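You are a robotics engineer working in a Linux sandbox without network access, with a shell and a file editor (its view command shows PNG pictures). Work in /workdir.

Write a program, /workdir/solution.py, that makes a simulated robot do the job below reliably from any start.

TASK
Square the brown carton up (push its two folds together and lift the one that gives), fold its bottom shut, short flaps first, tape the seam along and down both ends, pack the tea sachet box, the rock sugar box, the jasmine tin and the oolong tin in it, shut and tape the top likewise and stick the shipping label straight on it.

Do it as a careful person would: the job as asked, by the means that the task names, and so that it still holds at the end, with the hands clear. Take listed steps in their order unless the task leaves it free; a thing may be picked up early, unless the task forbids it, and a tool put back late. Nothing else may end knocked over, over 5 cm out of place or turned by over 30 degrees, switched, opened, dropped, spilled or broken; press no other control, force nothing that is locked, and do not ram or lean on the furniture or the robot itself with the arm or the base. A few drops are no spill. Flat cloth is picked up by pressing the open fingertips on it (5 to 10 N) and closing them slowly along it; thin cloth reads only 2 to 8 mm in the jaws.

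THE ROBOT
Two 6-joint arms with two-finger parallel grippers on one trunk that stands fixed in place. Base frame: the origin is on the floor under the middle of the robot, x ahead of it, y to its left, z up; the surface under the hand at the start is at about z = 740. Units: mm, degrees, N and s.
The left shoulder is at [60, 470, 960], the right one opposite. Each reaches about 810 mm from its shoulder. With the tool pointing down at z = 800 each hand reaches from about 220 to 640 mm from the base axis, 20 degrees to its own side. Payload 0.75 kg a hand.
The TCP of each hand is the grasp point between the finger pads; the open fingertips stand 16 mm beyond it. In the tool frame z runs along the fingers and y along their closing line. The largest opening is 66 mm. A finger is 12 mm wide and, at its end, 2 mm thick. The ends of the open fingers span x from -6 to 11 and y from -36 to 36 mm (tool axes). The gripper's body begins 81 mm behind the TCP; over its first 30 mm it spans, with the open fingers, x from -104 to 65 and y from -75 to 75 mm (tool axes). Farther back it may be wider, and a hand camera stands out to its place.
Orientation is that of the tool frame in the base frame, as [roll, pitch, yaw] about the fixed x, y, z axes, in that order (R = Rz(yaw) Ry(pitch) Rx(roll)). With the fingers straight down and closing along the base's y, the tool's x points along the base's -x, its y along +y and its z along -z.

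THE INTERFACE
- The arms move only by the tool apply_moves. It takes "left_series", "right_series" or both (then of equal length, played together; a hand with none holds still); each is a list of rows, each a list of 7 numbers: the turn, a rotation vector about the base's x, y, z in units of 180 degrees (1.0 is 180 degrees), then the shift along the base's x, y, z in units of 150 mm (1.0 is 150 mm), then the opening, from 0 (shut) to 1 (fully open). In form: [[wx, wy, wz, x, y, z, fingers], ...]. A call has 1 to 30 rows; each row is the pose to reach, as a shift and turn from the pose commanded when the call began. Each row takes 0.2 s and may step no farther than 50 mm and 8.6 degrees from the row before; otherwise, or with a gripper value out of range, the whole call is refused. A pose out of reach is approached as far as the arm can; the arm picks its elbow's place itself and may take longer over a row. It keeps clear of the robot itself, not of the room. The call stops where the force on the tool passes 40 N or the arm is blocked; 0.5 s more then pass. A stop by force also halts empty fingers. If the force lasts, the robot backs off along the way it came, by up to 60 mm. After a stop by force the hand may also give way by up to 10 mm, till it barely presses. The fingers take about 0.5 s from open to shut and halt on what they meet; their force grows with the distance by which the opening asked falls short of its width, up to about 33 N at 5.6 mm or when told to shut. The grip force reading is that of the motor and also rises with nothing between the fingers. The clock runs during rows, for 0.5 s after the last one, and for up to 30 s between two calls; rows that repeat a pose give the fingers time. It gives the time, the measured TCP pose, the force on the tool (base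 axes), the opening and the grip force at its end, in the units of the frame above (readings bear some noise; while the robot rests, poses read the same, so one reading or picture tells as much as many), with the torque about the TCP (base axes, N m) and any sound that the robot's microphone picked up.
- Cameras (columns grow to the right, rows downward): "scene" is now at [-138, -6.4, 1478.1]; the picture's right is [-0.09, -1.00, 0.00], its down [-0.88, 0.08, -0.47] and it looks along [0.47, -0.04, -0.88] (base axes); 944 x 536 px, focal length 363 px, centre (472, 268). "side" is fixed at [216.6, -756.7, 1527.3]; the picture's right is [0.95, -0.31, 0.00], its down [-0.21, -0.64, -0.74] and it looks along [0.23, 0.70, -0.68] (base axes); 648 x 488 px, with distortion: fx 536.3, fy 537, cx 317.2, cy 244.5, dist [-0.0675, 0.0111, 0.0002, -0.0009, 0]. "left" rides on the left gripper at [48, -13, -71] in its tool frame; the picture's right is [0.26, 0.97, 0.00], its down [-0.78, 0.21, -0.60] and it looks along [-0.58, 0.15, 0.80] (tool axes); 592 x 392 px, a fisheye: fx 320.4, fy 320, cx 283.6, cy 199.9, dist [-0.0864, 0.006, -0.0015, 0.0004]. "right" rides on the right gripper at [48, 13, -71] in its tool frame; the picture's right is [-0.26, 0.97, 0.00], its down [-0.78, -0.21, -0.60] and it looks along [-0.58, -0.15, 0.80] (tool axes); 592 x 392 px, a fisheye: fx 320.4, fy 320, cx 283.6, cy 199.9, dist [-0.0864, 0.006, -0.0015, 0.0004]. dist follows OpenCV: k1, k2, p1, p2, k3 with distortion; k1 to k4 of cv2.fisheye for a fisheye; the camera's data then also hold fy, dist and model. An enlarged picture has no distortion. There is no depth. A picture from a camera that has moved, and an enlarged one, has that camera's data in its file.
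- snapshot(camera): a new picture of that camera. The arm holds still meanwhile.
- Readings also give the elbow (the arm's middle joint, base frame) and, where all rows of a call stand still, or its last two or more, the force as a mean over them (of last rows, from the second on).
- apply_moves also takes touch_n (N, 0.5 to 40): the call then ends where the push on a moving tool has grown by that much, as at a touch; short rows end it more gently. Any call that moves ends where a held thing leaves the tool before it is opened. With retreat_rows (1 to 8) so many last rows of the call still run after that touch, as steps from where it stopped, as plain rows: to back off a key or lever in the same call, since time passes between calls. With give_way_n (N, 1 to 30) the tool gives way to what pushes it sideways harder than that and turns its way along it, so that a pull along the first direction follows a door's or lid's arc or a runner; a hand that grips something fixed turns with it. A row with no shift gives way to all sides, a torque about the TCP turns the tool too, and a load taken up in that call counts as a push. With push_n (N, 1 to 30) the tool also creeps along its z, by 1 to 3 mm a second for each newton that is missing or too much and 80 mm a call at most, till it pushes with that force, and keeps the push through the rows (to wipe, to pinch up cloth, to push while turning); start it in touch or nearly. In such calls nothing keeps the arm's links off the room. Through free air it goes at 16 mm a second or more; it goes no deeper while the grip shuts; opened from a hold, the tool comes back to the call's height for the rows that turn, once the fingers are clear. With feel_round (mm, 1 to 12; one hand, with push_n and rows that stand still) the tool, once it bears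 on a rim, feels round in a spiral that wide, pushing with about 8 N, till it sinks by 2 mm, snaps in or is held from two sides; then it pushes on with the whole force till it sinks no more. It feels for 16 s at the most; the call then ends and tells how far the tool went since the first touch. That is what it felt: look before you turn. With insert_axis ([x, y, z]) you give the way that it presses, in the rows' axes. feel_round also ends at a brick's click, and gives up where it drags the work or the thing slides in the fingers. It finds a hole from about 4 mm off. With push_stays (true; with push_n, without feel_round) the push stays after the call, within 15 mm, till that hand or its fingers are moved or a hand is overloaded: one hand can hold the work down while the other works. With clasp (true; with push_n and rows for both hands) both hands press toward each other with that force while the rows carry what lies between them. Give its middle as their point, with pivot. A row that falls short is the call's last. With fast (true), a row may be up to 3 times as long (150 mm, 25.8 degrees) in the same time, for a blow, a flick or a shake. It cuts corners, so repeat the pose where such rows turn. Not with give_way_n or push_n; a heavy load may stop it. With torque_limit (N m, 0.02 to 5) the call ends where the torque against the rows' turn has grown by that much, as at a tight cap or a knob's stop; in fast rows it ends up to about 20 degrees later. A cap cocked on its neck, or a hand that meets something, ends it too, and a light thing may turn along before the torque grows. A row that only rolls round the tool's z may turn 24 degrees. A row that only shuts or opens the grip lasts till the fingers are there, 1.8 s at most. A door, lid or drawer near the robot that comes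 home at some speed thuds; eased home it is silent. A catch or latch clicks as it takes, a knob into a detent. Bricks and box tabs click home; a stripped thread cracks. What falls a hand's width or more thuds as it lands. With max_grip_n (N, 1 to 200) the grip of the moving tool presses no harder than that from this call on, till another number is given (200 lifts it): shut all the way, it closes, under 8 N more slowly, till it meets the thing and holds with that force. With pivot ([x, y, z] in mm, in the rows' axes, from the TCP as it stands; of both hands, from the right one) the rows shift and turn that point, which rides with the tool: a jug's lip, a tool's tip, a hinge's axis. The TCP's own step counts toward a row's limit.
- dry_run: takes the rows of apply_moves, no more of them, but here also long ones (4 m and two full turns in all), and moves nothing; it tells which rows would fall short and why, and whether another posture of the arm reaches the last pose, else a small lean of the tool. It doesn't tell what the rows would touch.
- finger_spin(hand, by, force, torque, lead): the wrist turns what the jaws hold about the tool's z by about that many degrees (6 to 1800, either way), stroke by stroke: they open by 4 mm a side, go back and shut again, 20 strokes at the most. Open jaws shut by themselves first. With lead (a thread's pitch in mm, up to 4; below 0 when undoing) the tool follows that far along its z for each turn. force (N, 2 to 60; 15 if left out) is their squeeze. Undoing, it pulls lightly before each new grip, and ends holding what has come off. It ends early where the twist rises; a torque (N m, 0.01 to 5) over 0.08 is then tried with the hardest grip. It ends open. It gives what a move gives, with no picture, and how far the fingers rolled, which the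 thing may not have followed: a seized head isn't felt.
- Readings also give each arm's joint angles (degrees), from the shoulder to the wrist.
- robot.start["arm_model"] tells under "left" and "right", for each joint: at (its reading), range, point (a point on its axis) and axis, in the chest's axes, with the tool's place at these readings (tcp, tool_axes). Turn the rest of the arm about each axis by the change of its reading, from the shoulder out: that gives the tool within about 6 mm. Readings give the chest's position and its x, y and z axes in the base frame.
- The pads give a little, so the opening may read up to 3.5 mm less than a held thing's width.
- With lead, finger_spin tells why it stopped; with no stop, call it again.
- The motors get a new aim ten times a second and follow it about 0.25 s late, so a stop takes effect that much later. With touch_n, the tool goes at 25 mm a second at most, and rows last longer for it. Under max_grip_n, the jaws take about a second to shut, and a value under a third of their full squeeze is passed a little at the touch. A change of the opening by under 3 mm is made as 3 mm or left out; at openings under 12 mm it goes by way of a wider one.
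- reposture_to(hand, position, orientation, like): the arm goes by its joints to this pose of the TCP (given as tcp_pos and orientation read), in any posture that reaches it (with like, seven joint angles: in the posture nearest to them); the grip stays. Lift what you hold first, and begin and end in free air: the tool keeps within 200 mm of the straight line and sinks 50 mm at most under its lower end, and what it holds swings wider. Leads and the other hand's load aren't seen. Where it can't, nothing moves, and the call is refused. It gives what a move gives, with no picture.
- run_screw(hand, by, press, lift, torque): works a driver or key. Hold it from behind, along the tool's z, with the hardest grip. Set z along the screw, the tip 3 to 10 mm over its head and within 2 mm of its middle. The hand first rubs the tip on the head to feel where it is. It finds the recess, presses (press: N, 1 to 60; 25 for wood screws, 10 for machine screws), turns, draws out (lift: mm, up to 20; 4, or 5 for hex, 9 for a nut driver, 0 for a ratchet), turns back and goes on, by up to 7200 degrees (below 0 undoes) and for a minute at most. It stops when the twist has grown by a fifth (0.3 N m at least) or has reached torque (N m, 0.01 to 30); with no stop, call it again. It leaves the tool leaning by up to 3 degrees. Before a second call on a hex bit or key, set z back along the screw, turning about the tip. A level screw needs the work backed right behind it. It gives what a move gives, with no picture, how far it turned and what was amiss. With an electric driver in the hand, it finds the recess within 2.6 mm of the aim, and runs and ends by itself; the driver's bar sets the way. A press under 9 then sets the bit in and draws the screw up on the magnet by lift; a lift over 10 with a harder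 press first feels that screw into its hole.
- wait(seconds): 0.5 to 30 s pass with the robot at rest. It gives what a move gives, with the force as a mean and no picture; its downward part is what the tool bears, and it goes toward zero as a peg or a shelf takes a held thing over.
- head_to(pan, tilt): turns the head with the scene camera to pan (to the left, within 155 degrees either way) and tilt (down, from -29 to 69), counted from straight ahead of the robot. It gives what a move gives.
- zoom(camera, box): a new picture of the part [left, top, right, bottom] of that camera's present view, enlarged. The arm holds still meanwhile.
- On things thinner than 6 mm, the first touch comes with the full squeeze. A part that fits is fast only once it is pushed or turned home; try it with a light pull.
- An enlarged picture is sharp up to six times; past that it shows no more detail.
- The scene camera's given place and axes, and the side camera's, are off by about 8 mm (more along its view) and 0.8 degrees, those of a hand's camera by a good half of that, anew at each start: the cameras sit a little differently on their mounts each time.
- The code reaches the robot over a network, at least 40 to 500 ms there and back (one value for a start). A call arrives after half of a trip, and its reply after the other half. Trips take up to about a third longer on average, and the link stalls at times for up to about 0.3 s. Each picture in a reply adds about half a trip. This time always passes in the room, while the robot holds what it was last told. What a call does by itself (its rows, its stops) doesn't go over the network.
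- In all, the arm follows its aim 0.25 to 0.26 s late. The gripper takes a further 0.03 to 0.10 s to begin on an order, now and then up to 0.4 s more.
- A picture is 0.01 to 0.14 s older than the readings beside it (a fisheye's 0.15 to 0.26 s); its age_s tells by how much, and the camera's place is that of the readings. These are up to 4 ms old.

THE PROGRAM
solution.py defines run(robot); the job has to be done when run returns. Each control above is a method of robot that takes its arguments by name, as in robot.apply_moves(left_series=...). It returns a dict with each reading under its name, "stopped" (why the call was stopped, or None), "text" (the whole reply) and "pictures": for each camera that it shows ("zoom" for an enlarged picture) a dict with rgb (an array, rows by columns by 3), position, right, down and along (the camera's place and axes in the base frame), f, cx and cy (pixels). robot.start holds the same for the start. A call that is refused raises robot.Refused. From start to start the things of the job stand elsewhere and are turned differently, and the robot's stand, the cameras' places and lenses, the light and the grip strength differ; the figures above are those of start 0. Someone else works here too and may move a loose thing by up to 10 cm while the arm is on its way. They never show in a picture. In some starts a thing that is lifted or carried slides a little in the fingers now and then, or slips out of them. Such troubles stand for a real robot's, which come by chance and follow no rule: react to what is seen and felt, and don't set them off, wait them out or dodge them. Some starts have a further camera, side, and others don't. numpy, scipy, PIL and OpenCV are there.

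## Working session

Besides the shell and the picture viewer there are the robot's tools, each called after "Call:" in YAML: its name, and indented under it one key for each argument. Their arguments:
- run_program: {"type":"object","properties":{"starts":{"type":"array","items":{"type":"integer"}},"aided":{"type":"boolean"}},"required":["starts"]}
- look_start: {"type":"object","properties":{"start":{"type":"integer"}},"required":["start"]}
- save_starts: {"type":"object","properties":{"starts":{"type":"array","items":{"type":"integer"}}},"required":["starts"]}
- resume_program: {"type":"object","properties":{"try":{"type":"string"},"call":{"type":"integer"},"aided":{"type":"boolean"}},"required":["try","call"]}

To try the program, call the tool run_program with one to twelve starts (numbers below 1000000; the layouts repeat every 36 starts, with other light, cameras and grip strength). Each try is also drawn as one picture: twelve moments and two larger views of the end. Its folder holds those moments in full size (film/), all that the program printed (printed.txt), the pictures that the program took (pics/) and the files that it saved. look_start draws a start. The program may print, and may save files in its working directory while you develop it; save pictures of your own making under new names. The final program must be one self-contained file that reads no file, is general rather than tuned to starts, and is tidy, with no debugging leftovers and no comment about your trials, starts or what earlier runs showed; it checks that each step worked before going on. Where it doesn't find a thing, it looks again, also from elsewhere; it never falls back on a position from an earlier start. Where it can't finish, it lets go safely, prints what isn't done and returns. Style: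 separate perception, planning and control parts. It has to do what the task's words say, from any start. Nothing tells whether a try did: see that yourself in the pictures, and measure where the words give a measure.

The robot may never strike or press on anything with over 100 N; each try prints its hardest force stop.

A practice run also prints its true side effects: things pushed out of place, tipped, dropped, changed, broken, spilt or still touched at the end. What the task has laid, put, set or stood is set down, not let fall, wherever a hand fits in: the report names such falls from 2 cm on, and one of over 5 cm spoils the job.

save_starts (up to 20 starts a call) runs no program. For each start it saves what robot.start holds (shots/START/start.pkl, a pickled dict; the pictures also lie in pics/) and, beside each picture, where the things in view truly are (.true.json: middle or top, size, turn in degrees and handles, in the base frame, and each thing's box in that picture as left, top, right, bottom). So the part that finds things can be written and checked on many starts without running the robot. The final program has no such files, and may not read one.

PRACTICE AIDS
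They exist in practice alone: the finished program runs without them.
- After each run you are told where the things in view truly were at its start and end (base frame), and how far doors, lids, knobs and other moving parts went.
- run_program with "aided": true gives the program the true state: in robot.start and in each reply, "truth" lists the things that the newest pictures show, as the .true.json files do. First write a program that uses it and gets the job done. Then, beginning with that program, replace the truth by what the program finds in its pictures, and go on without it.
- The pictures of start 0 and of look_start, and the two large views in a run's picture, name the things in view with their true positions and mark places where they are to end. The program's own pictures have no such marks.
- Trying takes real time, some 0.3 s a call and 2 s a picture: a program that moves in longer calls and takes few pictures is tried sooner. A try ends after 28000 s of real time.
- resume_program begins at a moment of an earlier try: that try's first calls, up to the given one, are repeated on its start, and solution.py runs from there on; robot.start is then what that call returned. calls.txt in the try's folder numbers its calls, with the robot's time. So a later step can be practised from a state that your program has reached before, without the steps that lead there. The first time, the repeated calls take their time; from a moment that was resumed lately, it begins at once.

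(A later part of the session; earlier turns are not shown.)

```bash
cd /workdir && cat src/b_control.py
```

```text
# ======================================================================================
# Control
# ======================================================================================

FRICTION_LAG = np.array([0.18, 0.22, 0.13, 0.18, 0.25, 0.23])  # degrees that an unloaded joint trails by
STIFFNESS = np.array([2.7, 2.6, 3.0, 1.27, 1.3, 0.6])         # N m per degree
JOINT_ROWS = np.array([0.3, 0.3, 0.25, 0.12, 0.17, 0.15])      # rows that a free move takes for each degree
STRAIGHT_WRIST = 14                                            # with less bend, a pose hardly fixes the posture
NO_FORCE = np.zeros(3)

# A tool pose, the opening in mm, and a force for the tool to exert at a point given in its own axes.
Goal = namedtuple('Goal', 'p R opening force point', defaults=(None, NO_FORCE, TIP))


class Unreachable(Trouble):
    """An arm has no posture or no free way for a goal."""


class Stopped(Trouble):
    """The robot ended a move early."""


def joint_lead(hand, q, play, force, point):
    """How far the joints' aim must lead q to make up for friction and sag and to exert the force."""
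    points, axes, p, R = arm_chain(hand, q)
    out = np.cross(axes[1], Z)
    upper, fore = (points[2] - points[1]) @ out / 300, (points[3] - points[2]) @ out / 300
    droop = axes @ np.cross(R[:, 2], -Z)
    sag = vec(0, upper + 0.7 * fore + 0.15 * droop[1], 0.45 * fore + 0.1 * droop[2], 0.45 * droop[3],
              0.25 * droop[4], 0)
    torque = np.sum(axes * np.cross(p + R @ point - points, force), axis=1) / 1000
    flex = torque / STIFFNESS
    return (FRICTION_LAG + 0.72 * np.abs(sag - 0.3 * flex)) * play - 1.05 * sag + flex


def between(a, b, share):
    R = turned_by(turn_of(b.R @ a.R.T) * share) @ a.R
    mix = [u + (v - u) * share for u, v in ((a.p, b.p), (a.opening, b.opening), (a.force, b.force))]
    return Goal(mix[0], R, mix[1], mix[2], b.point)


def cut(last, ways, step, turn):
    """Cuts the hands' ways, which are played together and follow on from their last goals, into short steps."""
    fine = {hand: [] for hand in ways}
    for goals in zip(*ways.values()):
        goals = {hand: goal if goal.opening is not None else goal._replace(opening=last[hand].opening)
                 for hand, goal in zip(ways, goals)}
        count = max(max(np.linalg.norm(goal.p - last[hand].p) / step,
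                        np.linalg.norm(turn_of(goal.R @ last[hand].R.T)) / turn,
                        np.linalg.norm(goal.force - last[hand].force) / 5, 1) for hand, goal in goals.items())
        count = int(np.ceil(count - 1e-6))
        for hand, goal in goals.items():
            fine[hand] += [between(last[hand], goal, (k + 1) / count) for k in range(count)]
        last = goals
    return fine


class Arm:
    """What is wanted of one arm, what it was told, and what it reads."""

    def __init__(self, hand, reply):
        self.hand = hand
        self.offsets = np.zeros(6)
        self.read(reply)
        self.goal = Goal(self.p, self.R, self.opening)
        self.trim = np.zeros(3), np.eye(3)
        self.plan_q, self.play = self.q, np.zeros(6)
        self.sent = self.aim(self.goal, self.q, self.play)

    def read(self, reply):
        self.told = (vec(*reply[self.hand + '_tcp_pos']),
                     Rotation.from_euler('xyz', reply[self.hand + '_orientation'], degrees=True).as_matrix())
        rough = np.delete(reply[self.hand + '_joint angles'], 2)
        exact = next_posture(self.hand, *self.told, rough, jump=3)
        self.q = (rough if exact is None else exact) + self.offsets
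        self.p, self.R = arm_chain(self.hand, self.q)[2:]
        self.force = vec(*reply[self.hand + '_contact_force'])
        self.opening = float(reply[self.hand + '_gripper_width'])

    def calibrate(self, offsets):
        """From now on, poses are those that the arm truly has if its joints are that far beyond their readings."""
        change, self.offsets = offsets - self.offsets, offsets.copy()
        self.q, self.plan_q = self.q + change, self.plan_q + change
        self.p, self.R = arm_chain(self.hand, self.q)[2:]
        p, R = arm_chain(self.hand, self.plan_q)[2:]
        self.goal = self.goal._replace(p=p, R=R)

    def at(self, point):
        return self.p + self.R @ point

    def goal_at(self, q):
        return Goal(*arm_chain(self.hand, q)[2:], self.goal.opening)

    def miss(self, point=TIP):
        """From where a point of the tool is to where it is wanted."""
        return self.goal.p + self.goal.R @ point - self.at(point)

    def aim(self, goal, q, play):
        p, R = arm_chain(self.hand, q - self.offsets + joint_lead(self.hand, q, play, goal.force, goal.point))[2:]
        return p + self.trim[0], R @ self.trim[1]

    def plan(self, goals):
        """For each goal of a finely cut way: the goal, its posture, the joints' play and the pose to ask for."""
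        q, play, rows = self.plan_q, self.play, []
        for goal in goals:
            new = next_posture(self.hand, goal.p, goal.R, q)
            if new is None:
                raise Unreachable(f'the {self.hand} arm cannot reach {np.round(goal.p)}')
            q, play = new, np.clip(play + (new - q) / 0.1, -1, 1)
            rows.append((goal, q, play, self.aim(goal, q, play)))
        return rows

    def learn(self):
        """In free air, what the tool misses its goal by is added to all further aims."""
        self.trim = self.trim[0] + self.goal.p - self.p, self.trim[1] @ self.R.T @ self.goal.R
        self.plan_q = self.q

    def steer(self, by):
        self.trim = self.trim[0] + by, self.trim[1]

    def stay(self):
        """Takes the place where the tool stands for its goal."""
        self.goal = self.goal._replace(p=self.p, R=self.R, force=NO_FORCE)
        self.plan_q = self.q


class Motion:
    """Moves the arms along straight ways, making up for their soft joints."""

    def __init__(self, robot):
        self.robot = robot
        self.arms = {hand: Arm(hand, robot.start) for hand in HANDS}
        self.sounds = []

    def __getitem__(self, hand):
        return self.arms[hand]

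    def call(self, name, **arguments):
        try:
            reply = getattr(self.robot, name)(**arguments)
        except self.robot.Refused as refusal:
            raise Unreachable(f'the robot refused a call: {refusal}') from refusal
        for line in reply['text'].splitlines():
            if line.startswith('heard:'):
                self.sounds += line[len('heard:'):].replace(',', ' ').split()
        if 'left_tcp_pos' in reply:
            for arm in self.arms.values():
                arm.read(reply)
        return reply

    def rest(self, seconds):
        self.call('wait', seconds=seconds)

    def cut(self, ways, step, turn):
        """The ways in short steps, shorter still where the wrist's joints turn fast."""
        ahead = list(zip(*cut({hand: self[hand].goal for hand in ways}, ways, step, turn).values()))
        done, now = [[self[hand].goal for hand in ways]], [self[hand].plan_q for hand in ways]
        while ahead:
            then = [next_posture(hand, goal.p, goal.R, q, jump=16) for hand, goal, q in zip(ways, ahead[0], now)]
            stuck = [k for k, q in enumerate(then) if q is None]
            if not stuck:
                done.append(ahead.pop(0))
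                now = then
                continue
            a, b = done[-1][stuck[0]], ahead[0][stuck[0]]
            if np.linalg.norm(b.p - a.p) / 4 + np.linalg.norm(turn_of(b.R @ a.R.T)) < 0.3:
                raise Unreachable(f'the {list(ways)[stuck[0]]} arm cannot reach {np.round(b.p)}')
            ahead.insert(0, [between(u, v, 0.5) for u, v in zip(done[-1], ahead[0])])
        return dict(zip(ways, zip(*done[1:])))

    def reaches(self, ways):
        try:
            for hand, goals in self.cut(ways, 28, 5.5).items():
                self[hand].plan(goals)
        except Unreachable:
            return False
        return True

    def move(self, ways, step=28, turn=5.5, free=True, **options):
        """Plays the hands' lists of goals; free says that they end in free air, where a miss can be learned from."""
        plans = {hand: self[hand].plan(goals) for hand, goals in self.cut(ways, step, turn).items()}
        count = len(next(iter(plans.values())))
        for first in range(0, count, 24):
            part = {hand: rows[first:first + 24] for hand, rows in plans.items()}
            reply = self.call('apply_moves', **self.series(part), **options)
            for hand, rows in part.items():
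                arm = self[hand]
                arm.goal, arm.plan_q, arm.play, arm.sent = rows[-1]
            if reply['stopped']:
                if 'now the measured one' in reply['stopped']:
                    for arm in self.arms.values():
                        arm.stay()
                        arm.sent = arm.told
                raise Stopped(reply['stopped'])
        if free:
            for hand in ways:
                self[hand].learn()

    def series(self, part):
        """The rows for apply_moves; an overlong step is halved for all hands."""
        rows = {}
        for hand, plan in part.items():
            p0, R0 = self[hand].sent
            rows[hand] = np.array([[0] * 6 + [self[hand].goal.opening]]
                                  + [[*turn_of(R @ R0.T), *(p - p0), goal.opening] for goal, _, _, (p, R) in plan])
        steps = np.max([np.maximum(np.linalg.norm(np.diff(r[:, :3], axis=0), axis=1) / 8.3,
                                   np.linalg.norm(np.diff(r[:, 3:6], axis=0), axis=1) / 48) for r in rows.values()], 0)
        times = np.concatenate([k + np.arange(1, int(s) + 2) / (int(s) + 1) for k, s in enumerate(steps)])
        scale = [180] * 3 + [150] * 3 + [FULL_OPENING]
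        series = {}
        for hand, r in rows.items():
            r = np.column_stack([np.interp(times, np.arange(len(r)), column) for column in r.T]) / scale
            r[:, 6] = np.clip(r[:, 6], 0, 1)
            series[hand + '_series'] = r.tolist()
        return series

    def follow(self, hand, path, pace=1.0):
        """Moves a hand through these postures, joint by joint."""
        arm, goals = self[hand], []
        for start, end in zip(path, path[1:]):
            count = int(np.abs(end - start) @ JOINT_ROWS / pace) + 1
            steps = list(np.linspace(start, end, count + 1)[1:])
            if start[4] * end[4] < 0:
                goals += [arm.goal_at(q) for q in steps if q[4] * np.sign(start[4]) > STRAIGHT_WRIST]
                if goals:
                    self.move({hand: goals}, 48, 8, free=False)
                goals, steps = [], [q for q in steps[:-1] if q[4] * np.sign(end[4]) > STRAIGHT_WRIST] + [end]
                self.reposture(hand, steps[0])
            goals += [arm.goal_at(q) for q in steps]
        self.move({hand: goals}, 48, 8)

    def reposture(self, hand, q):
        """Brings an arm into a posture by its joints, as is needed to pass the straight wrist."""
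        arm = self[hand]
        arm.trim, arm.play = (np.zeros(3), np.eye(3)), np.zeros(6)
        p, R = arm.aim(arm.goal_at(q), q, arm.play)
        self.call('reposture_to', hand=hand, position=p.tolist(), like=np.insert(q - arm.offsets, 2, 0).tolist(),
                  orientation=Rotation.from_matrix(R).as_euler('xyz', degrees=True).tolist())
        arm.goal, arm.plan_q, arm.sent = arm.goal_at(q), q, (p, R)

    def go(self, hand, *goals, **options):
        self.move({hand: list(goals)}, **options)

    def together(self, *pairs, **options):
        """Moves both hands through pairs of goals."""
        self.move({hand: [pair[hand] for pair in pairs] for hand in HANDS}, **options)

    def shifted(self, hand, by, **changes):
        goal = self[hand].goal
        return goal._replace(p=goal.p + by, **changes)

    def shift(self, hand, by, **options):
        self.go(hand, self.shifted(hand, by), **options)

    def settle(self, *hands, within=1.2):
        """Brings hands in free air closer to their goals."""
        for _ in range(2):
            off = [hand for hand in hands if np.linalg.norm(self[hand].miss()) > within]
            if off:
                self.move({hand: [self[hand].goal] for hand in off})

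    def grip(self, hand, opening, **options):
        self.go(hand, *[self[hand].goal._replace(opening=opening)] * 2, free=False, **options)

    def feel(self, hand, direction, reach, lag=2.5, step=3.0, point=TIP):
        """Goes on in short steps till the tool is held back by lag. Says whether it was."""
        start = self[hand].miss(point) @ direction
        for _ in range(int(np.ceil(reach / step))):
            self.shift(hand, direction * step, free=False)
            if self[hand].miss(point) @ direction - max(min(start, 1.0), -1.0) > lag:
                return True
        return False
```

```bash
cd /workdir && sed -n 295,347p src/i_job.py; cat src/h_crew.py
```

```text
            motion.together(flipping(start, 90), flipping(start, 90, 0, 8), step=5, free=False)
            motion.together(*turning_over(start, end, 8), flipping(end, -90, 0, 8), step=14, turn=5, free=False)
            motion.together(flipping(end, -90), flipping(end, -90, 25), step=6)
            motion.together(flipping(end, -90, 60, up=150))
        except Trouble:
            self.withdraw()
        box = self.inspect(end.folded(0, 0, 0, 0)._replace(rim=UPRIGHT))
        if tape_shown(*self.close_pictures(CARTON), box._replace(rim=ON_FLAPS), 0):
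            self.inspect(start._replace(x=box.x, y=box.y, yaw=box.yaw))
            raise Trouble('the carton was not turned over')

    # ---- The flaps

    def fold_short_flaps(self, rest):
        self.approach(CARTON, lambda: [None], lambda _: short_flap_ways(self.world[CARTON]), *self.packed)
        motion, box = self.motion, self.world[CARTON]
        motion.together(*[at_short_flap(box, *station) for station in SHORT_START])
        deep = SHORT_OVERBEND if box.rim == ON_FLAPS else ()
        motion.together(*[at_short_flap(box, *station) for station in (*SHORT_FOLD, *deep)], step=8, free=False)
        motion.rest(SETTING)
        motion.together(*[at_short_flap(box, *station) for station in SHORT_LEAVE], step=12)
        box = self.inspect(box._replace(left=rest, right=rest), loose=(20, 20, 5, 5))
        if min(box.left, box.right) < rest - 25:
            raise Trouble('a short flap is not folded in')

    def shut_bottom(self):
        self.inspect(loose=15)
        self.bring_carton(lambda box: taping_ways(box) + short_flap_ways(box) + long_flap_ways(box), WORK_PLACES)
        self.fold_short_flaps(88)
        self.approach(CARTON, lambda: [None], lambda _: long_flap_ways(self.world[CARTON]))
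        motion, box = self.motion, self.world[CARTON]
        motion.together(at_long_flaps(box, 0, 25))
        for angle in (15, 30, 45, 60, 75, 90, 100):
            motion.together(at_long_flaps(box, angle), step=8, free=False)
            self.check_arrival(*HANDS, within=18)
        motion.rest(SETTING)
        motion.together(*[at_long_flaps(box, *station) for station in LEAVING_FLAP], step=10)
        self.check_long_flaps(box, 53)

    def check_long_flaps(self, box, rest):
        box = self.inspect(box.folded(88, 88, rest, rest), loose=(1, 1, 20, 20))
        if min(box.far, box.near) < 33:
            raise Trouble('a long flap is not folded in')

    def splay(self):
        """Bends the long flaps outward, so that a hand fits between them."""
        self.inspect(loose=15)
        self.bring_carton(splaying_ways, ((335, 350, 320), (10, -10, 30), (140, 132, 148)))
        self.approach(CARTON, lambda: [None], lambda _: splaying_ways(self.world[CARTON]))
        box = self.world[CARTON]
        ways = {way.hand: way.goals for way in splaying_ways(box)}
        self.motion.move({hand: goals[:2] for hand, goals in ways.items()}, step=12)
        self.motion.move({hand: goals[2:] for hand, goals in ways.items()}, step=9)


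# ======================================================================================
# The job: finding things and getting to them
# ======================================================================================

SURVEY = vec((10, -25, 130, 0, 35, -15), (65, -20, 130, -15, 30, -5), (30, -5, 115, -30, 30, -100),
             (60, 5, 80, -55, 75, -110), (70, 10, 125, -80, 50, 120), (55, 22, 105, -90, 45, 125),
             (45, 0, 105, 30, 25, 125), (20, -15, 120, 85, 35, 125))
TABLE_PARTS = (vec(450, 300, 760), 230), (vec(480, -430, 760), 230), (vec(370, -40, 760), 220)
UNSEEN = {'table things': block((150, -700, 700), (800, 700, 830)), LEAFLET: block((520, -400, 700), (900, 400, 1010))}


class Crew:
    """The arms and the cameras, with what is known of the things on the table."""

    def __init__(self, robot):
        self.motion = Motion(robot)
        self.sight = Sight(self.motion)
        self.world = World(UNSEEN)
        self.loads = {}  # for each hand that is at work, the balls of what it carries

    def free_hands(self):
        return [hand for hand in HANDS if hand not in self.loads]

    def space(self, hand):
        other = self.motion[OTHER[hand]]
        return Space(hand, [TABLE_TOP, *self.world.blocks()],
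                     arm_balls(other.hand, other.q, other.opening, self.loads.get(other.hand, NO_BALLS)),
                     self.loads.get(hand, NO_BALLS))

    def travel(self, hand, q):
        arm = self.motion[hand]
        if np.abs(arm.plan_q - q).max() > 0.5:
            self.motion.follow(hand, self.space(hand).route(arm.plan_q, q, arm.goal.opening), 0.6 if hand in self.loads else 1)

    def park(self, *hands):
        for hand in hands or self.free_hands():
            self.travel(hand, PARKED)

    def begin(self, ways, *without):
        """Brings each hand to the start of its first way, in a posture from which it can follow that."""
        firsts = {way.hand: way for way in ways[::-1]}
        for hand, way in sorted(firsts.items()):
            q = rate(way, self.world.blocks(*without))[1]
            if q is None:
                raise Unreachable(f'there is no room for the {hand} arm')
            self.travel(hand, q)
            self.motion.go(hand, way.goals[0])
        return list(firsts)

    def calibrate(self):
        """Looks at the table from many sides, and learns from that how the joints and cameras truly sit."""
        calibration = self.sight.calibration
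        self.motion.call('head_to', pan=0, tilt=52)
        self.park()
        calibration.add(self.sight.shot())
        for part in ((vec(680, 0, 850), 200), *TABLE_PARTS):
            calibration.add(self.sight.enlarged(*part))
        for postures in (SURVEY, SURVEY + vec(-6, -5, 4, 10, 6, 20)):
            for hand in HANDS:
                for q in postures:
                    self.travel(hand, q)
                    calibration.add(self.sight.shot(hand))
                self.park(hand)
            if calibration.solve() < 2:
                break
        else:
            raise Trouble('the cameras could not be calibrated')
        for hand in HANDS:
            self.motion[hand].calibrate(calibration.offsets(hand))
        self.sight.balance()

    def survey(self):
        self.calibrate()
        self.world.table = find_table(self.sight.picture(self.sight.overview))
        self.world[LEAFLET] = find_leaflet(self.sight.calibration.cloud()) or UNSEEN[LEAFLET]
        unseen = self.world.pop('table things')
        missed = self.take_stock(GUN, FEEDER, CARTON, *GOODS)
        self.world['table things'] = unseen
        for name in missed:
            self.locate(name)
        del self.world['table things']

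    def wide_pictures(self):
        return [self.sight.picture(self.sight.enlarged(*part)) for part in TABLE_PARTS]

    def take_stock(self, *names):
        """Looks where these things are now. Returns the names of those that weren't seen."""
        self.park()
        pictures = self.wide_pictures()
        return [name for name in names if not self.note(name, pictures)]

    def note(self, name, pictures, loose=0.1):
        found = self.world.seek(name, pictures, loose)
        if found is not None:
            self.world[name] = found
        return found is not None

    def close_pictures(self, name, hands=()):
        corners = self.world.corners(name)
        return self.sight.pictures(corners.mean(axis=0), np.ptp(corners, axis=0).max() / 2 + 60, hands)

    def looks_for(self, name, hands):
        """Pictures of where a thing was, then of the whole table, then from the hands at other places."""
        if name in self.world:
            yield self.close_pictures(name, hands)
        self.park()
        wide = self.wide_pictures()
        yield wide
        for hand in self.free_hands():
            for q in SURVEY[::2]:
                if self.space(hand).clearance(q, FULL_OPENING) > MARGIN:
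                    self.travel(hand, q)
                    yield [self.sight.picture(self.sight.shot(hand)), *wide]
            self.park(hand)

    def locate(self, name, hands=(), loose=0.1):
        if not any(self.note(name, pictures, loose) for pictures in self.looks_for(name, hands)):
            raise Trouble(f'the {name} is not to be found')
        return self.world[name]

    def inspect(self, *guesses, loose=5):
        """Takes the free hands away and looks at the carton, which may be in the state of any of the guesses."""
        self.world[CARTON] = guesses[0] if guesses else self.world[CARTON]
        self.park()
        if len(guesses) > 1:
            pictures = self.close_pictures(CARTON)
            found = [World({**self.world, CARTON: guess}, self.world.table).seek(CARTON, pictures, loose)
                     for guess in guesses]
            self.world[CARTON] = max(filter(None, found), default=guesses[0],
                                     key=lambda carton: merit(agreement(carton.blocks(), pictures)))
        return self.locate(CARTON, loose=loose)

    def approach(self, name, options, ways_for, *without):
        """Brings the hands to the start of the best option's ways, and makes sure that the thing is still there."""
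        for _ in range(3):
            option = choose(options(), ways_for, self.world.blocks(name, *without))
            hands = self.begin(ways_for(option), name, *without)
            before = self.world.corners(name)
            self.locate(name, hands)
            if np.abs(self.world.corners(name) - before).max() < 20 and all(
                    np.linalg.norm(self.motion[way.hand].goal.p - way.goals[0].p) < 40 for way in ways_for(option)[:len(hands)]):
                return option
        raise Trouble(f'the {name} does not stay in its place')

    def back_off(self, hand):
        """Opens a hand a little and takes it away from what it touches, by the freest of a few short ways."""
        arm = self.motion[hand]
        arm.stay()
        self.motion.grip(hand, min(arm.opening + 14, FULL_OPENING), max_grip_n=200)
        space = self.space(hand)
        ends = [arm.goal._replace(p=arm.goal.p + unit(way) * reach)
                for reach in (90, 45) for way in (-arm.R[:, 2], Z - arm.R[:, 2], Z)]
        ends = [(goal, arm.plan(self.motion.cut({hand: [goal]}, 28, 5)[hand])[-1][1])
                for goal in ends if self.motion.reaches({hand: [goal]})]
        if ends:
            self.motion.go(hand, max(ends, key=lambda end: min(space.clearance(end[1], arm.opening), MARGIN))[0], step=12)
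```

```bash
cd /workdir && cat src/g_ways.py
```

```text
# ======================================================================================
# Planning: the hands' goals for each handling
# ======================================================================================

def reaching(point, R, opening, force=NO_FORCE, part=TIP):
    """The goal that brings a part of the tool to the point."""
    return Goal(point - R @ part, R, opening, force, part)


def leaning(out, lean):
    """The axes of a hand that points down, with its camera toward out, and that leans that way."""
    return frame(-Z * cos(lean) - out * sin(lean), out)


def raised(goal, by):
    return goal._replace(p=goal.p + Z * by)


def backed(goal, by):
    return goal._replace(p=goal.p - goal.R[:, 2] * by)


def holding(thing, held, opening=0):
    """The goal at which a thing that is held like this, in the tool's axes, has the given pose."""
    R = thing.R @ held.R.T
    return Goal(thing.p - R @ held.p, R, opening)


def in_tool(goal, thing):
    return Pose(goal.p, goal.R).inverse().place(thing)


def for_both(goal_of):
    """Turns a function that gives one hand's goal into one that gives the pair of goals."""
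    return lambda *values, **named: {hand: goal_of(hand, *values, **named) for hand in HANDS}


def shifts(start, end, count=8, pivot=0):
    """The carton at the stations of a move to the end's place and heading; it turns about a point pivot to its left."""
    first, last = (vec(carton.x, carton.y, 0) + toward(carton.yaw + 90) * pivot for carton in (start, end))
    stations = []
    for share in np.linspace(0, 1, count + 1):
        yaw = start.yaw + wrap(end.yaw - start.yaw) * share
        x, y, _ = first + (last - first) * share - toward(yaw + 90) * pivot
        stations.append(start._replace(x=x, y=y, yaw=yaw))
    return stations


def stands_at(carton, place, within):
    return max(np.hypot(carton.x - place.x, carton.y - place.y), 3 * abs(wrap(carton.yaw - place.yaw))) < within


def places(carton, xs, ys, yaws):
    """The carton at all these places and headings, the nearest to the first ones first."""
    found = sorted(itertools.product(xs, ys, yaws), key=lambda v: np.linalg.norm((vec(*v) - (xs[0], ys[0], yaws[0])) * (1, 1, 3)))
    return [carton._replace(x=x, y=y, yaw=yaw) for x, y, yaw in found]


# ---- The goods

def height_of(good):
    return np.ptp(good.corners()[:, 2])


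def grasps(good, leans):
    """How one of the goods lies in the tool when it is taken from above, for each lean."""
    if good.round and abs(good.R[2, 2]) > 0.9:
        lines = [toward(angle) for angle in (0, 90, 45, 135, 22, 112, 67, 157)]
    else:
        lines = [axis for axis, half in zip(good.R.T, good.half) if abs(axis[2]) < 0.1 and half < 30]
    tip = good.p + Z * (height_of(good) / 2 - 20)
    return [in_tool(reaching(tip, leaning(np.cross(line, Z) * sign, lean), 0), good)
            for lean in leans for line in lines for sign in (1, -1)]


def width_in(held):
    return 2 * held.half[0] if held.round and abs(held.R[1, 2]) < 0.5 else 2 * np.abs(held.R[1]) @ held.half


def picking(hand, good, held):
    grasp = holding(good, held, FULL_OPENING)
    return Way(hand, [raised(grasp, 62), grasp])


def carrying(hand, good, held, target):
    start, end = holding(good, held, FULL_OPENING), holding(target, held, FULL_OPENING)
    return Way(hand, [raised(start, 62), start, raised(start, 62), raised(end, 62), end])


def left_reach(good):
    return np.linalg.norm(flat(good.p - shoulder(LEFT)))


def is_stowed(good, crowding, slack=0):
    """Whether one of the goods is handy for the left hand, and no farther than crowding in the way of the work."""
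    x, y, z = good.corners().T + vec(crowding, crowding, 0)[:, None] + vec(slack, slack, 0)[:, None]
    return (z.max() < TABLE + 60 and z.min() < TABLE + 4 and y.min() > 195 and not ((x < 415) & (y < 350)).any()
            and x.min() - crowding > 215 and 200 - slack < left_reach(good) < 555 + slack)


def settings(world, name, xs, ys, best):
    """One of the goods lying flat at these places, those nearest to the best one first."""
    good = world[name]
    attitude = good.R if height_of(good) < 60 else np.eye(3)
    for x, y in sorted(itertools.product(xs, ys), key=lambda spot: np.linalg.norm(vec(*spot) - best)):
        for turn in sorted(range(-150, 181, 30), key=abs):
            yield resting(GOODS[name], attitude, x, y, turn, world.floor(vec(x, y, TABLE)))


def has_room(world, name, target, gap=30):
    corners, others = target.corners(), world.blocks(name)
    return (min(map(world.inland, corners[::2])) > 22 and stacked(others).distance(corners).min() > gap
            and target.distance(np.vstack([part.corners() for part in others])).min() > gap
            and len({world.floor(corner) for corner in corners[::2]}) == 1)


def removals(world, name, crowding):
    """The hands, grasps and places with which one of the goods can be stowed, or else handed over to the left."""
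    good, blocks = world[name], world.blocks(name)
    helds = grasps(good, (6, -6, 16, -16, 26, -26, 36, -36) if height_of(good) < 60 else (45, -45))
    slots = filter(lambda target: is_stowed(target, crowding),
                   settings(world, name, range(260, 620, 15), range(165, 620, 15), (420, 400)))
    handy = filter(lambda target: left_reach(target) < 545,
                   settings(world, name, range(275, 440, 25), range(-20, 90, 25), (375, 30)))
    for hand, targets in ((LEFT, slots), (RIGHT, handy)):
        usable = list(itertools.islice((held for held in helds if rate(picking(hand, good, held), blocks)[0] > 0.5), 6))
        if usable:
            for target in itertools.islice((target for target in targets if has_room(world, name, target)), 150):
                yield from ((hand, held, target) for held in usable if holding(target, held).R[2, 2] < -0.6)
            return


def dragging(hand, points, lean):
    """Fingertips that come down on the first of the points and pass the others; the hand leans toward its shoulder."""
    goals = [reaching(point, leaning(unit(flat(shoulder(hand) - point)), lean), 20, part=HEEL) for point in points]
    return Way(hand, [raised(goals[0], 50), *goals])


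def pulling(good, shift, lean):
    spot = good.p - unit(shift) * 11 + Z * height_of(good) / 2
    return dragging(LEFT, np.linspace(spot, spot + shift, 4), lean)


def pulls(world, name):
    """The shifts and leans with which the left hand can draw one of the goods nearer that lies too far out."""
    good = world[name]
    if left_reach(good) < 555:
        return
    for length, swerve in itertools.product((max(left_reach(good) - 555, 40), 60, 35), (0, 20, -20, 40, -40, 55, -55)):
        shift = rot(Z, swerve) @ unit(flat(shoulder(LEFT) - good.p)) * length / cos(swerve)
        if all(has_room(world, name, good._replace(p=good.p + shift * share), 12) for share in (0.25, 0.5, 0.75, 1)):
            yield from ((shift, lean) for lean in (30, 40, 50))


# Where each of the goods is set in (along, across), the side of the hand's camera, the hand's lean,
# and how far along it is then shoved, as the hand only fits into the middle of the carton.
Berth = namedtuple('Berth', 'along across side lean shoved')
BERTHS = {TEA: Berth(-26, 0, -1, 6, -48), SUGAR: Berth(26, 0, -1, 6, 53),
          JASMINE: Berth(-5, -31, -1, -6, 0), OOLONG: Berth(5, 31, 1, -6, 0)}


def setting_in(box, held, berth):
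    R = leaning(box.across * berth.side, berth.lean)
    good = Pose(np.zeros(3), R).place(held)
    goal = Goal(at_height(box.at(berth.along, berth.across), FLOOR + height_of(good) / 2 + 2) - good.p, R, 0)
    return [goal._replace(p=box.at(28, 25, 120)), raised(goal, 115), raised(goal, 50), goal]


def shoving(box, end):
    """Closed fingers go down behind one of the goods, lean as they push it toward an end, and come out."""
    way = np.sign(end)
    stations = (-20, 60, 0), (-20, 22, 0), (0, 20, 15), (abs(end), 20, 22), (abs(end) - 12, 24, 16), (0, 62, 0), (0, 112, 0)
    return [reaching(at_height(box.at(along * way), FLOOR + up),
                     frame(box.along * way * tan(lean) + box.across * tan(8) - Z, -box.across), 6)
            for along, up, lean in stations]


# ---- The lying carton

def rim_of(tube):
    """Small balls round the flat carton."""
    sides = [(x, z) for x in np.linspace(-185, 185, 9) for z in np.linspace(-125, 125, 7) if abs(x) > 180 or abs(z) > 120]
    return vec(*[(*tube.pose().at(x, 0, z), 4) for x, z in sides])


def rim_gap(tube, blocks):
    return stacked(blocks).distance(rim_of(tube)[:, :3]).min()


def carried(goal, balls):
    """Balls in the axes of the tool at this goal."""
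    return np.column_stack([(balls[:, :3] - goal.p) @ goal.R, balls[:, 3]])


def drags(tube, place, blocks):
    """Ever shorter parts of the flat carton's way to the place: where it gets to, and the ways of both hands."""
    spots = [vec(x, BOARD, z) for x in (-150, -105, -50, 0, 50, 105, 150) for z in (-100, -50, 0, 50, 100)]
    for count in (13, 9, 6, 4):
        stations = shifts(tube, place, 12, -75)[:count]
        middles, ways = vec(*[station.pose().p for station in stations]), []
        for hand in HANDS:
            paths = [vec(*[station.pose().at(*spot) for station in stations]) for spot in spots]
            paths = [path for path in paths if ((path - middles)[:, 1] * OUTWARD[hand]).min() > 95]
            paths.sort(key=lambda path: np.linalg.norm(path.mean(axis=0) - vec(360, 120 * OUTWARD[hand] - 40, TABLE)))
            options = (dragging(hand, path, lean) for lean in (22, 35, 8) for path in paths[:8])
            ways += itertools.islice((way for way in options if rate(way, blocks)[0] > 0.6), 1)
        if len(ways) == 2 and min(rim_gap(station, blocks) for station in stations) > min(rim_gap(tube, blocks), 0) - 8:
            yield stations[-1], ways


def at_fold(hand, tube, point, force=NO_FORCE, lean=18, part=TOE):
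    return reaching(point, leaning(tube.left * OUTWARD[hand], lean), 6.6, force, part)


def left_lean(opened):
    """The left hand leans away as the wall beside it rises."""
    return np.interp(opened, (32, 45, 58, 70), (18, 22, 34, 42))


@for_both
def beside_folds(hand, tube, gap, up):
    lean = left_lean(tube.opened) if hand == LEFT else 18
    return at_fold(hand, tube, tube.folds()[hand] + tube.left * OUTWARD[hand] * gap + Z * up, lean=lean)


def on_arc(tube, hinge, angle, force=NO_FORCE, up=0):
    """The right hand at the fold that rises round the hinge."""
    return at_fold(RIGHT, tube, hinge + 150 * (Z * sin(angle) - tube.left * cos(angle)) + Z * up, force)


def raising_fold(tube, foot, hinge, angle):
    """The left hand backs its fold at the foot while the right one pushes the other fold up."""
    push, lean = np.interp(angle, (16, 24, 32, 45, 80), (26, 20, 13, 10, 6)), left_lean(angle)
    way = unit(tube.left * (220 + 150 * cos(angle)) - Z * 150 * sin(angle))
    heel = foot + tube.left * 12 * cos(lean) - Z * 1.7
    return {LEFT: at_fold(LEFT, tube, heel, -tube.left * push * (way @ tube.left) - Z, lean, HEEL),
            RIGHT: on_arc(tube, hinge, angle, way * push)}


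def squaring_ways(tube):
    """All that the arms have to reach, once the carton lies here, till it stands."""
    hinge, opened = tube.at(-110, 10), tube._replace(opened=86)
    left, right = each_hand(beside_folds(tube, 14, 60), beside_folds(tube, 0, 4))
    return [left, right._replace(goals=right.goals + [on_arc(tube, hinge, angle) for angle in (45, 90, 120, 142)]),
            Way(RIGHT, right.goals[1:], carried(right.goals[1], rim_of(tube))),
            *standing_ways(opened, Box(290, 0, 90))]


@for_both
def pinching_ends(hand, pose, opening, back=0, up=0):
    """The fingers round a bottom short flap of the carton that has this pose."""
    R = pose.R @ frame(Z * cos(44) - Y * sin(44), -Y)
    return Goal(pose.at(110 * OUTWARD[hand], 20, -103 - back) + Z * up, R, opening)


def standing_up(tube, box):
    """The carton's poses from lying to standing on its top flaps."""
    start, end = tube.pose(), Pose(vec(box.x, box.y, TABLE + 125), frame(-Z, box.along))
    turn = turn_of(end.R @ start.R.T)
    return [start, *[Pose(at_height(start.p + (end.p - start.p) * f, TABLE + 12 + 78 * cos(90 * f) + 125 * sin(90 * f)),
                          turned_by(turn * f) @ start.R) for f in np.linspace(0, 1, 11)], end]


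def standing_ways(tube, box):
    poses = standing_up(tube, box)
    return each_hand(pinching_ends(poses[0], 50, 68, 110), pinching_ends(poses[0], 50, 68, 8),
                     *[pinching_ends(pose, 0) for pose in poses], pinching_ends(poses[-1], 40, up=48))


# ---- The standing carton

def pinching_flap(flap, way, box, opening, back=0):
    """The fingers round an upright flap."""
    crease, side = box.creases()[flap]
    return Goal(crease + 52 * rot(side, box.flaps[flap]) @ Z + Z * back, frame(-Z, side * way), opening)


def steadying(box, opening, back=0):
    """The right hand round the corner of the splayed near flap."""
    crease, point = box.on_long_flap(RIGHT, 0, 0, along=-85), box.on_long_flap(RIGHT, box.near, 54, along=-85)
    return backed(Goal(point, frame(unit(crease - point) * cos(35) + box.along * sin(35), box.along), opening), back)


@for_both
def at_short_flap(hand, box, inward, up, lean=8):
    """Closed fingertips inward of a short flap's crease and above it; the hands lean away from each other."""
    out = box.along * OUTWARD[hand]
    z = box.across * tan(25) - out * tan(lean) - Z
    return reaching(box.at(0, 28, up - 6) + out * (111 - inward), frame(z, np.cross(box.along, z)), 6)


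# The stations of the fingers that fold the short flaps: from outside, and as deep as the goods or the walls allow.
SHORT_START = (-45, 120), (-35, 55)
SHORT_FOLD = (0, 55), (25, 50), (42, 30), (42, 5), (40, -16)
SHORT_OVERBEND = (32, -25, 6), (22, -36, 1), (10, -39, -4)
SHORT_LEAVE = (38, -14), (40, 40), (25, 120)


def short_flap_ways(box):
    deep = SHORT_OVERBEND if box.rim == ON_FLAPS else ()
    return each_hand(*[at_short_flap(box, *station) for station in (*SHORT_START, *SHORT_FOLD, *deep, *SHORT_LEAVE)])


def at_long_flap(hand, box, angle, off=4, force=0, lean=38, skew=0, reach=58, along=0):
    """Closed fingertips off a long flap that is folded in by angle."""
    inward = rot(Z, skew) @ box.across * -OUTWARD[hand]
    return reaching(box.on_long_flap(hand, angle, reach, off, along), frame(inward * sin(lean) - Z * cos(lean), box.along),
                    6, -Z * force)


at_long_flaps = for_both(at_long_flap)
LEAVING_FLAP = (70, 4), (45, 8), (20, 20), (20, 60)  # angle and distance of a finger that lets a long flap spring back
RAIL = vec(17, 0, -73)


def long_flap_ways(box):
    return each_hand(at_long_flaps(box, 0, 40, reach=110), at_long_flaps(box, 0, 25), at_long_flaps(box, 45), at_long_flaps(box, 100))


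def railing(box, up, force=0, back=0):
    """The rail of the right hand lies along the seam, where it holds both short flaps down."""
    lean = np.interp(up, (15, 110), (57, 76))
    R = frame(box.across * sin(lean) - Z * cos(lean), -Z)
    return backed(reaching(box.at(0, -19, up - 2), R, 6, -Z * force, RAIL), back)


def far_flap(box, angle, off=4, force=0):
    return at_long_flap(LEFT, box, angle, off - 2, force, lean=50)


def near_flap(box, angle, off=4, force=0):
    return at_long_flap(RIGHT, box, angle, off - 2, force, lean=42, skew=28)


def shutting_ways(box):
    return [Way(LEFT, [raised(far_flap(box, box.far, 45), 80), far_flap(box, box.far, 32), far_flap(box, 0), far_flap(box, 90)]),
            Way(RIGHT, [railing(box, 120), railing(box, 15), railing(box, 3), railing(box, 50, back=35), railing(box, 80, back=110)]),
            Way(RIGHT, [raised(near_flap(box, box.near, 50), 60), near_flap(box, box.near, 35), near_flap(box, 0), near_flap(box, 90)])]


@for_both
def splaying(hand, box, out, up):
    side = box.across * OUTWARD[hand]
    return reaching(box.at(15 * OUTWARD[hand], 0, up - 2) + side * out, frame(-Z, -side), FULL_OPENING, part=TOE)


def splaying_ways(box):
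    return each_hand(splaying(box, 60, 115), splaying(box, 60, 55),
                     *[splaying(box, 75 + 55 * sin(angle), 55 * cos(angle)) for angle in (35, 60, 80, 100)],
                     splaying(box, 122, 10), splaying(box, 100, 50), splaying(box, 95, 110))


def packing_ways(box):
    tin = in_tool(Goal(Z * 17, DOWN), resting(GOODS[JASMINE], np.eye(3), 0, 0, 0, -21))
    return [Way(RIGHT, [steadying(box, 50, 76), steadying(box, 0)]),
            *[Way(LEFT, setting_in(box, tin, berth)) for berth in BERTHS.values()]]


def astride(box, up, opening=FULL_OPENING, force=0):
    """The left hand with a finger on each long flap."""
    return reaching(box.at(75, 0, up), leaning(box.along, 15), opening, -Z * force)


@for_both
def clasping(hand, box, gap=0, force=0, up=0):
    """Hands that point down and hold the shut carton between its ends."""
    out = box.along * OUTWARD[hand]
    return reaching(box.at(0, 0, up - 32) + out * (113.5 + gap), rot(box.along, -22) @ leaning(out, 12), 60, -out * force, TOE)


def sliding_ways(start, end):
    return each_hand(clasping(start, 14, up=70), *map(clasping, shifts(start, end)), clasping(end, 30, up=70))


@for_both
def flipping(hand, box, angle, gap=0, force=0, up=0):
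    """Level hands, rolled by angle, that hold the carton between its ends."""
    out = box.along * OUTWARD[hand]
    return reaching(at_height(box.at(), TABLE + 90 + up) + out * (113.5 + gap), frame(-out, rot(box.along, angle) @ Z),
                    60, -out * force)


def turning_over(start, end, force):
    return [flipping(box, angle, 0, force, 15 + 75 * min(1, 2 * cos(angle)))
            for box, angle in zip(shifts(start, end, 18), np.linspace(90, -90, 19))]


def flipping_ways(start, end):
    return each_hand(flipping(start, 90, 60, up=150), flipping(start, 90, 25), *turning_over(start, end, 0),
                     flipping(end, -90, 25), flipping(end, -90, 60, up=150))


# ---- The tape gun

GUN_GRASP = Pose(vec(-54, -17.8, -4), frame(-Z, X))  # the tool in the gun's axes
GUN_HELD = GUN_GRASP.inverse()


def at_handle(gun, lean, opening):
    return Goal(gun.at(*GUN_GRASP.p), rot(gun.R[:, 0], lean) @ gun.R @ GUN_GRASP.R, opening)


def raising(gun, held, lean, spin, drag):
    """Goals that raise the gun from lying to hanging, while its nose bears it and is dragged back."""
    ahead = gun.R[:, 0]
    start, bearing = rot(ahead, lean) @ gun.R, rot(Z, spin) @ ahead
    turn = turn_of(frame(np.cross(bearing, Z), bearing * cos(80) - Z * sin(80)) @ start.T)
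    goals = []
    for share in np.linspace(0, 1, 11):
        R = turned_by(turn * share) @ start
        tilt = np.degrees(np.arccos(R[2, 2]))
        nose = gun.at(*GUN_NOSE) - ahead * drag * share + Z * (12 * sin(tilt) + 2 * max(0, tilt - 66))
        goals.append(holding(Pose(nose - R @ GUN_NOSE, R), held))
    return goals + [raised(goals[-1], 60)]


def fetching(gun, lean, spin):
    grasp = at_handle(gun, lean, 50)
    return Way(RIGHT, [raised(backed(grasp, 50), 60), backed(grasp, 50), grasp, *raising(gun, GUN_HELD, lean, spin, 100)[1:]],
               bend=-1)


def gun_balls(held):
    return cover(placed(held, GUN_PARTS))


def rolling(box, held, along, up, angle):
    """The gun's roller in the seam's plane; angle is that of its handle over the way that it runs."""
    R = frame(-box.across, -box.along * cos(angle) - Z * sin(angle)) @ held.R.T
    return reaching(box.at(along, 0, up), R, 0, part=held.at(*GUN_ROLLER))


# The stations of the tape's run, as rolling takes them.
AT_END = 125.5
BEFORE_END = (-170, 80, 110), (-150, -50, 124), (-135, -55, 124)
UP_END = [(-AT_END, up, 124) for up in (-55, -46, -32, -18, -5)]
OVER_EDGE = (-127, 12, 120), (-119, 23, 108), (-102, 22, 90)
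FIRST_HALF = [(along, 12, 90) for along in (-102, -90, -65, -40)]
SECOND_HALF = *[(along, 12, 70) for along in (-15, 15, 50, 80)], (100, 12, 65)
OFF_EDGE = (116, 19, 50), (134, 12, 35), (137, -4, 22), (135, -20, 22)
CUTS = [(AT_END, -44, angle) for angle in (34, 42, 48, 54, 60)]
AFTER_END = (150, -55, 50), (170, 60, 65), (100, 120, 70)


def down_end(box):
    """On a low carton, the handle has to rise as the roller goes down, to clear the robot's stand."""
    return [(AT_END, up, np.interp(box.rim + up, (780, 826, 860), (36, 22, 14))) for up in (-16, -26, -37, -48)]


def beside_tape(box, up, force=0):
    """The left hand holds the carton down by its far flap."""
    return at_long_flap(LEFT, box, 90, up + 2, force, reach=22, along=-10)


def taping_ways(box, held=GUN_HELD):
    stations = *BEFORE_END, *UP_END[-1:], *OVER_EDGE, *SECOND_HALF, *OFF_EDGE, *down_end(box), CUTS[-2], *AFTER_END[:2]
    return [Way(RIGHT, [rolling(box, held, *station) for station in stations], gun_balls(held), -1),
            Way(LEFT, [astride(box, 110), astride(box, 0), astride(box, 45), beside_tape(box, 50), beside_tape(box, 0)])]


def viewing_end(box, pitch, turn, roll):
    """The right hand's camera looks at the end that is turned away from the head."""
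    way = rot(Z, turn) @ box.along * cos(pitch) - Z * sin(pitch)
    return reaching(box.at(-LONG / 2, 0, -25), frame(way, rot(way, roll) @ Z), FULL_OPENING, part=vec(-45, 0, 130))


# ---- The label

LABEL_ACROSS = -36  # the label's place beside the seam
LAYING = (-21, 75), (-21, 56), (-27, 42), (-33, 28), (-38, 14), (-40, 6)  # the fingertips, along and up
LEAVING_LABEL = (-55, 8), (-75, 12), (-130, 60)
DABS = (-25, 0), (-48, 22), (-48, -22), (0, -22), (45, -22), (45, 22), (0, 22)
LABEL_GRIPS = [(roll, skew) for skew in (-35, -50, -20, -62, 0, 20) for roll in (1, -1)]


def at_label(point, ahead, grip, opening):
    """The fingers round the end of a label that points ahead; the grip tells the hand's roll and how it is swung."""
    roll, skew = grip
    return reaching(point, frame(ahead * cos(28) - Z * sin(28), np.cross(Z, ahead) * roll) @ rot(Y, skew * roll), opening)


def at_feeder(feeder, grip, inward, up, opening):
    """The fingertips inward of the label's free end and above it."""
    return at_label(feeder.at(inward - LABEL_HALF[0], 0, LABEL_HEIGHT + up), feeder.R[:, 0], grip, opening)


def laying(box, grip, along, up, opening=0):
    return at_label(box.at(along, LABEL_ACROSS, up), box.along, grip, opening)


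def peeling_way(feeder, grip):
    return Way(RIGHT, [at_feeder(feeder, grip, *station, 30) for station in ((-40, 60), (-25, 3), (17, -3), (0, 60), (-20, 130))])


def laying_way(box, grip):
    return Way(RIGHT, [laying(box, grip, *station) for station in ((-21, 130), *LAYING, *LEAVING_LABEL)])


def label_on(box, along=-40, up=0, sag=0):
    """The label on the carton, or over it and sagging from fingertips at that station."""
    ahead = box.along * cos(sag) - Z * sin(sag)
    return Block(box.at(along, LABEL_ACROSS, up) + ahead * 41, frame(np.cross(box.across, ahead), ahead), LABEL_HALF, 'white')


def offset_against(box, wanted, found):
    """Where the carton has to be thought of, so that a label that is held askew comes to lie as wanted."""
    turn = wrap(heading(wanted.R[:, 1]) - heading(found.R[:, 1]))
    x, y, _ = wanted.p + rot(Z, turn) @ (box.at() - found.p)
    return box._replace(x=x, y=y, yaw=box.yaw + turn)


def dabbing(box, along, across, up, force=0):
    return reaching(box.at(along, LABEL_ACROSS + across, up), frame(-box.along * sin(20) - Z * cos(20), box.across),
                    14, -Z * force)


def dabbing_way(box):
    return Way(LEFT, [dabbing(box, 40, 0, 100), dabbing(box, 40, 0, 0), dabbing(box, -50, 0, 0)])
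```

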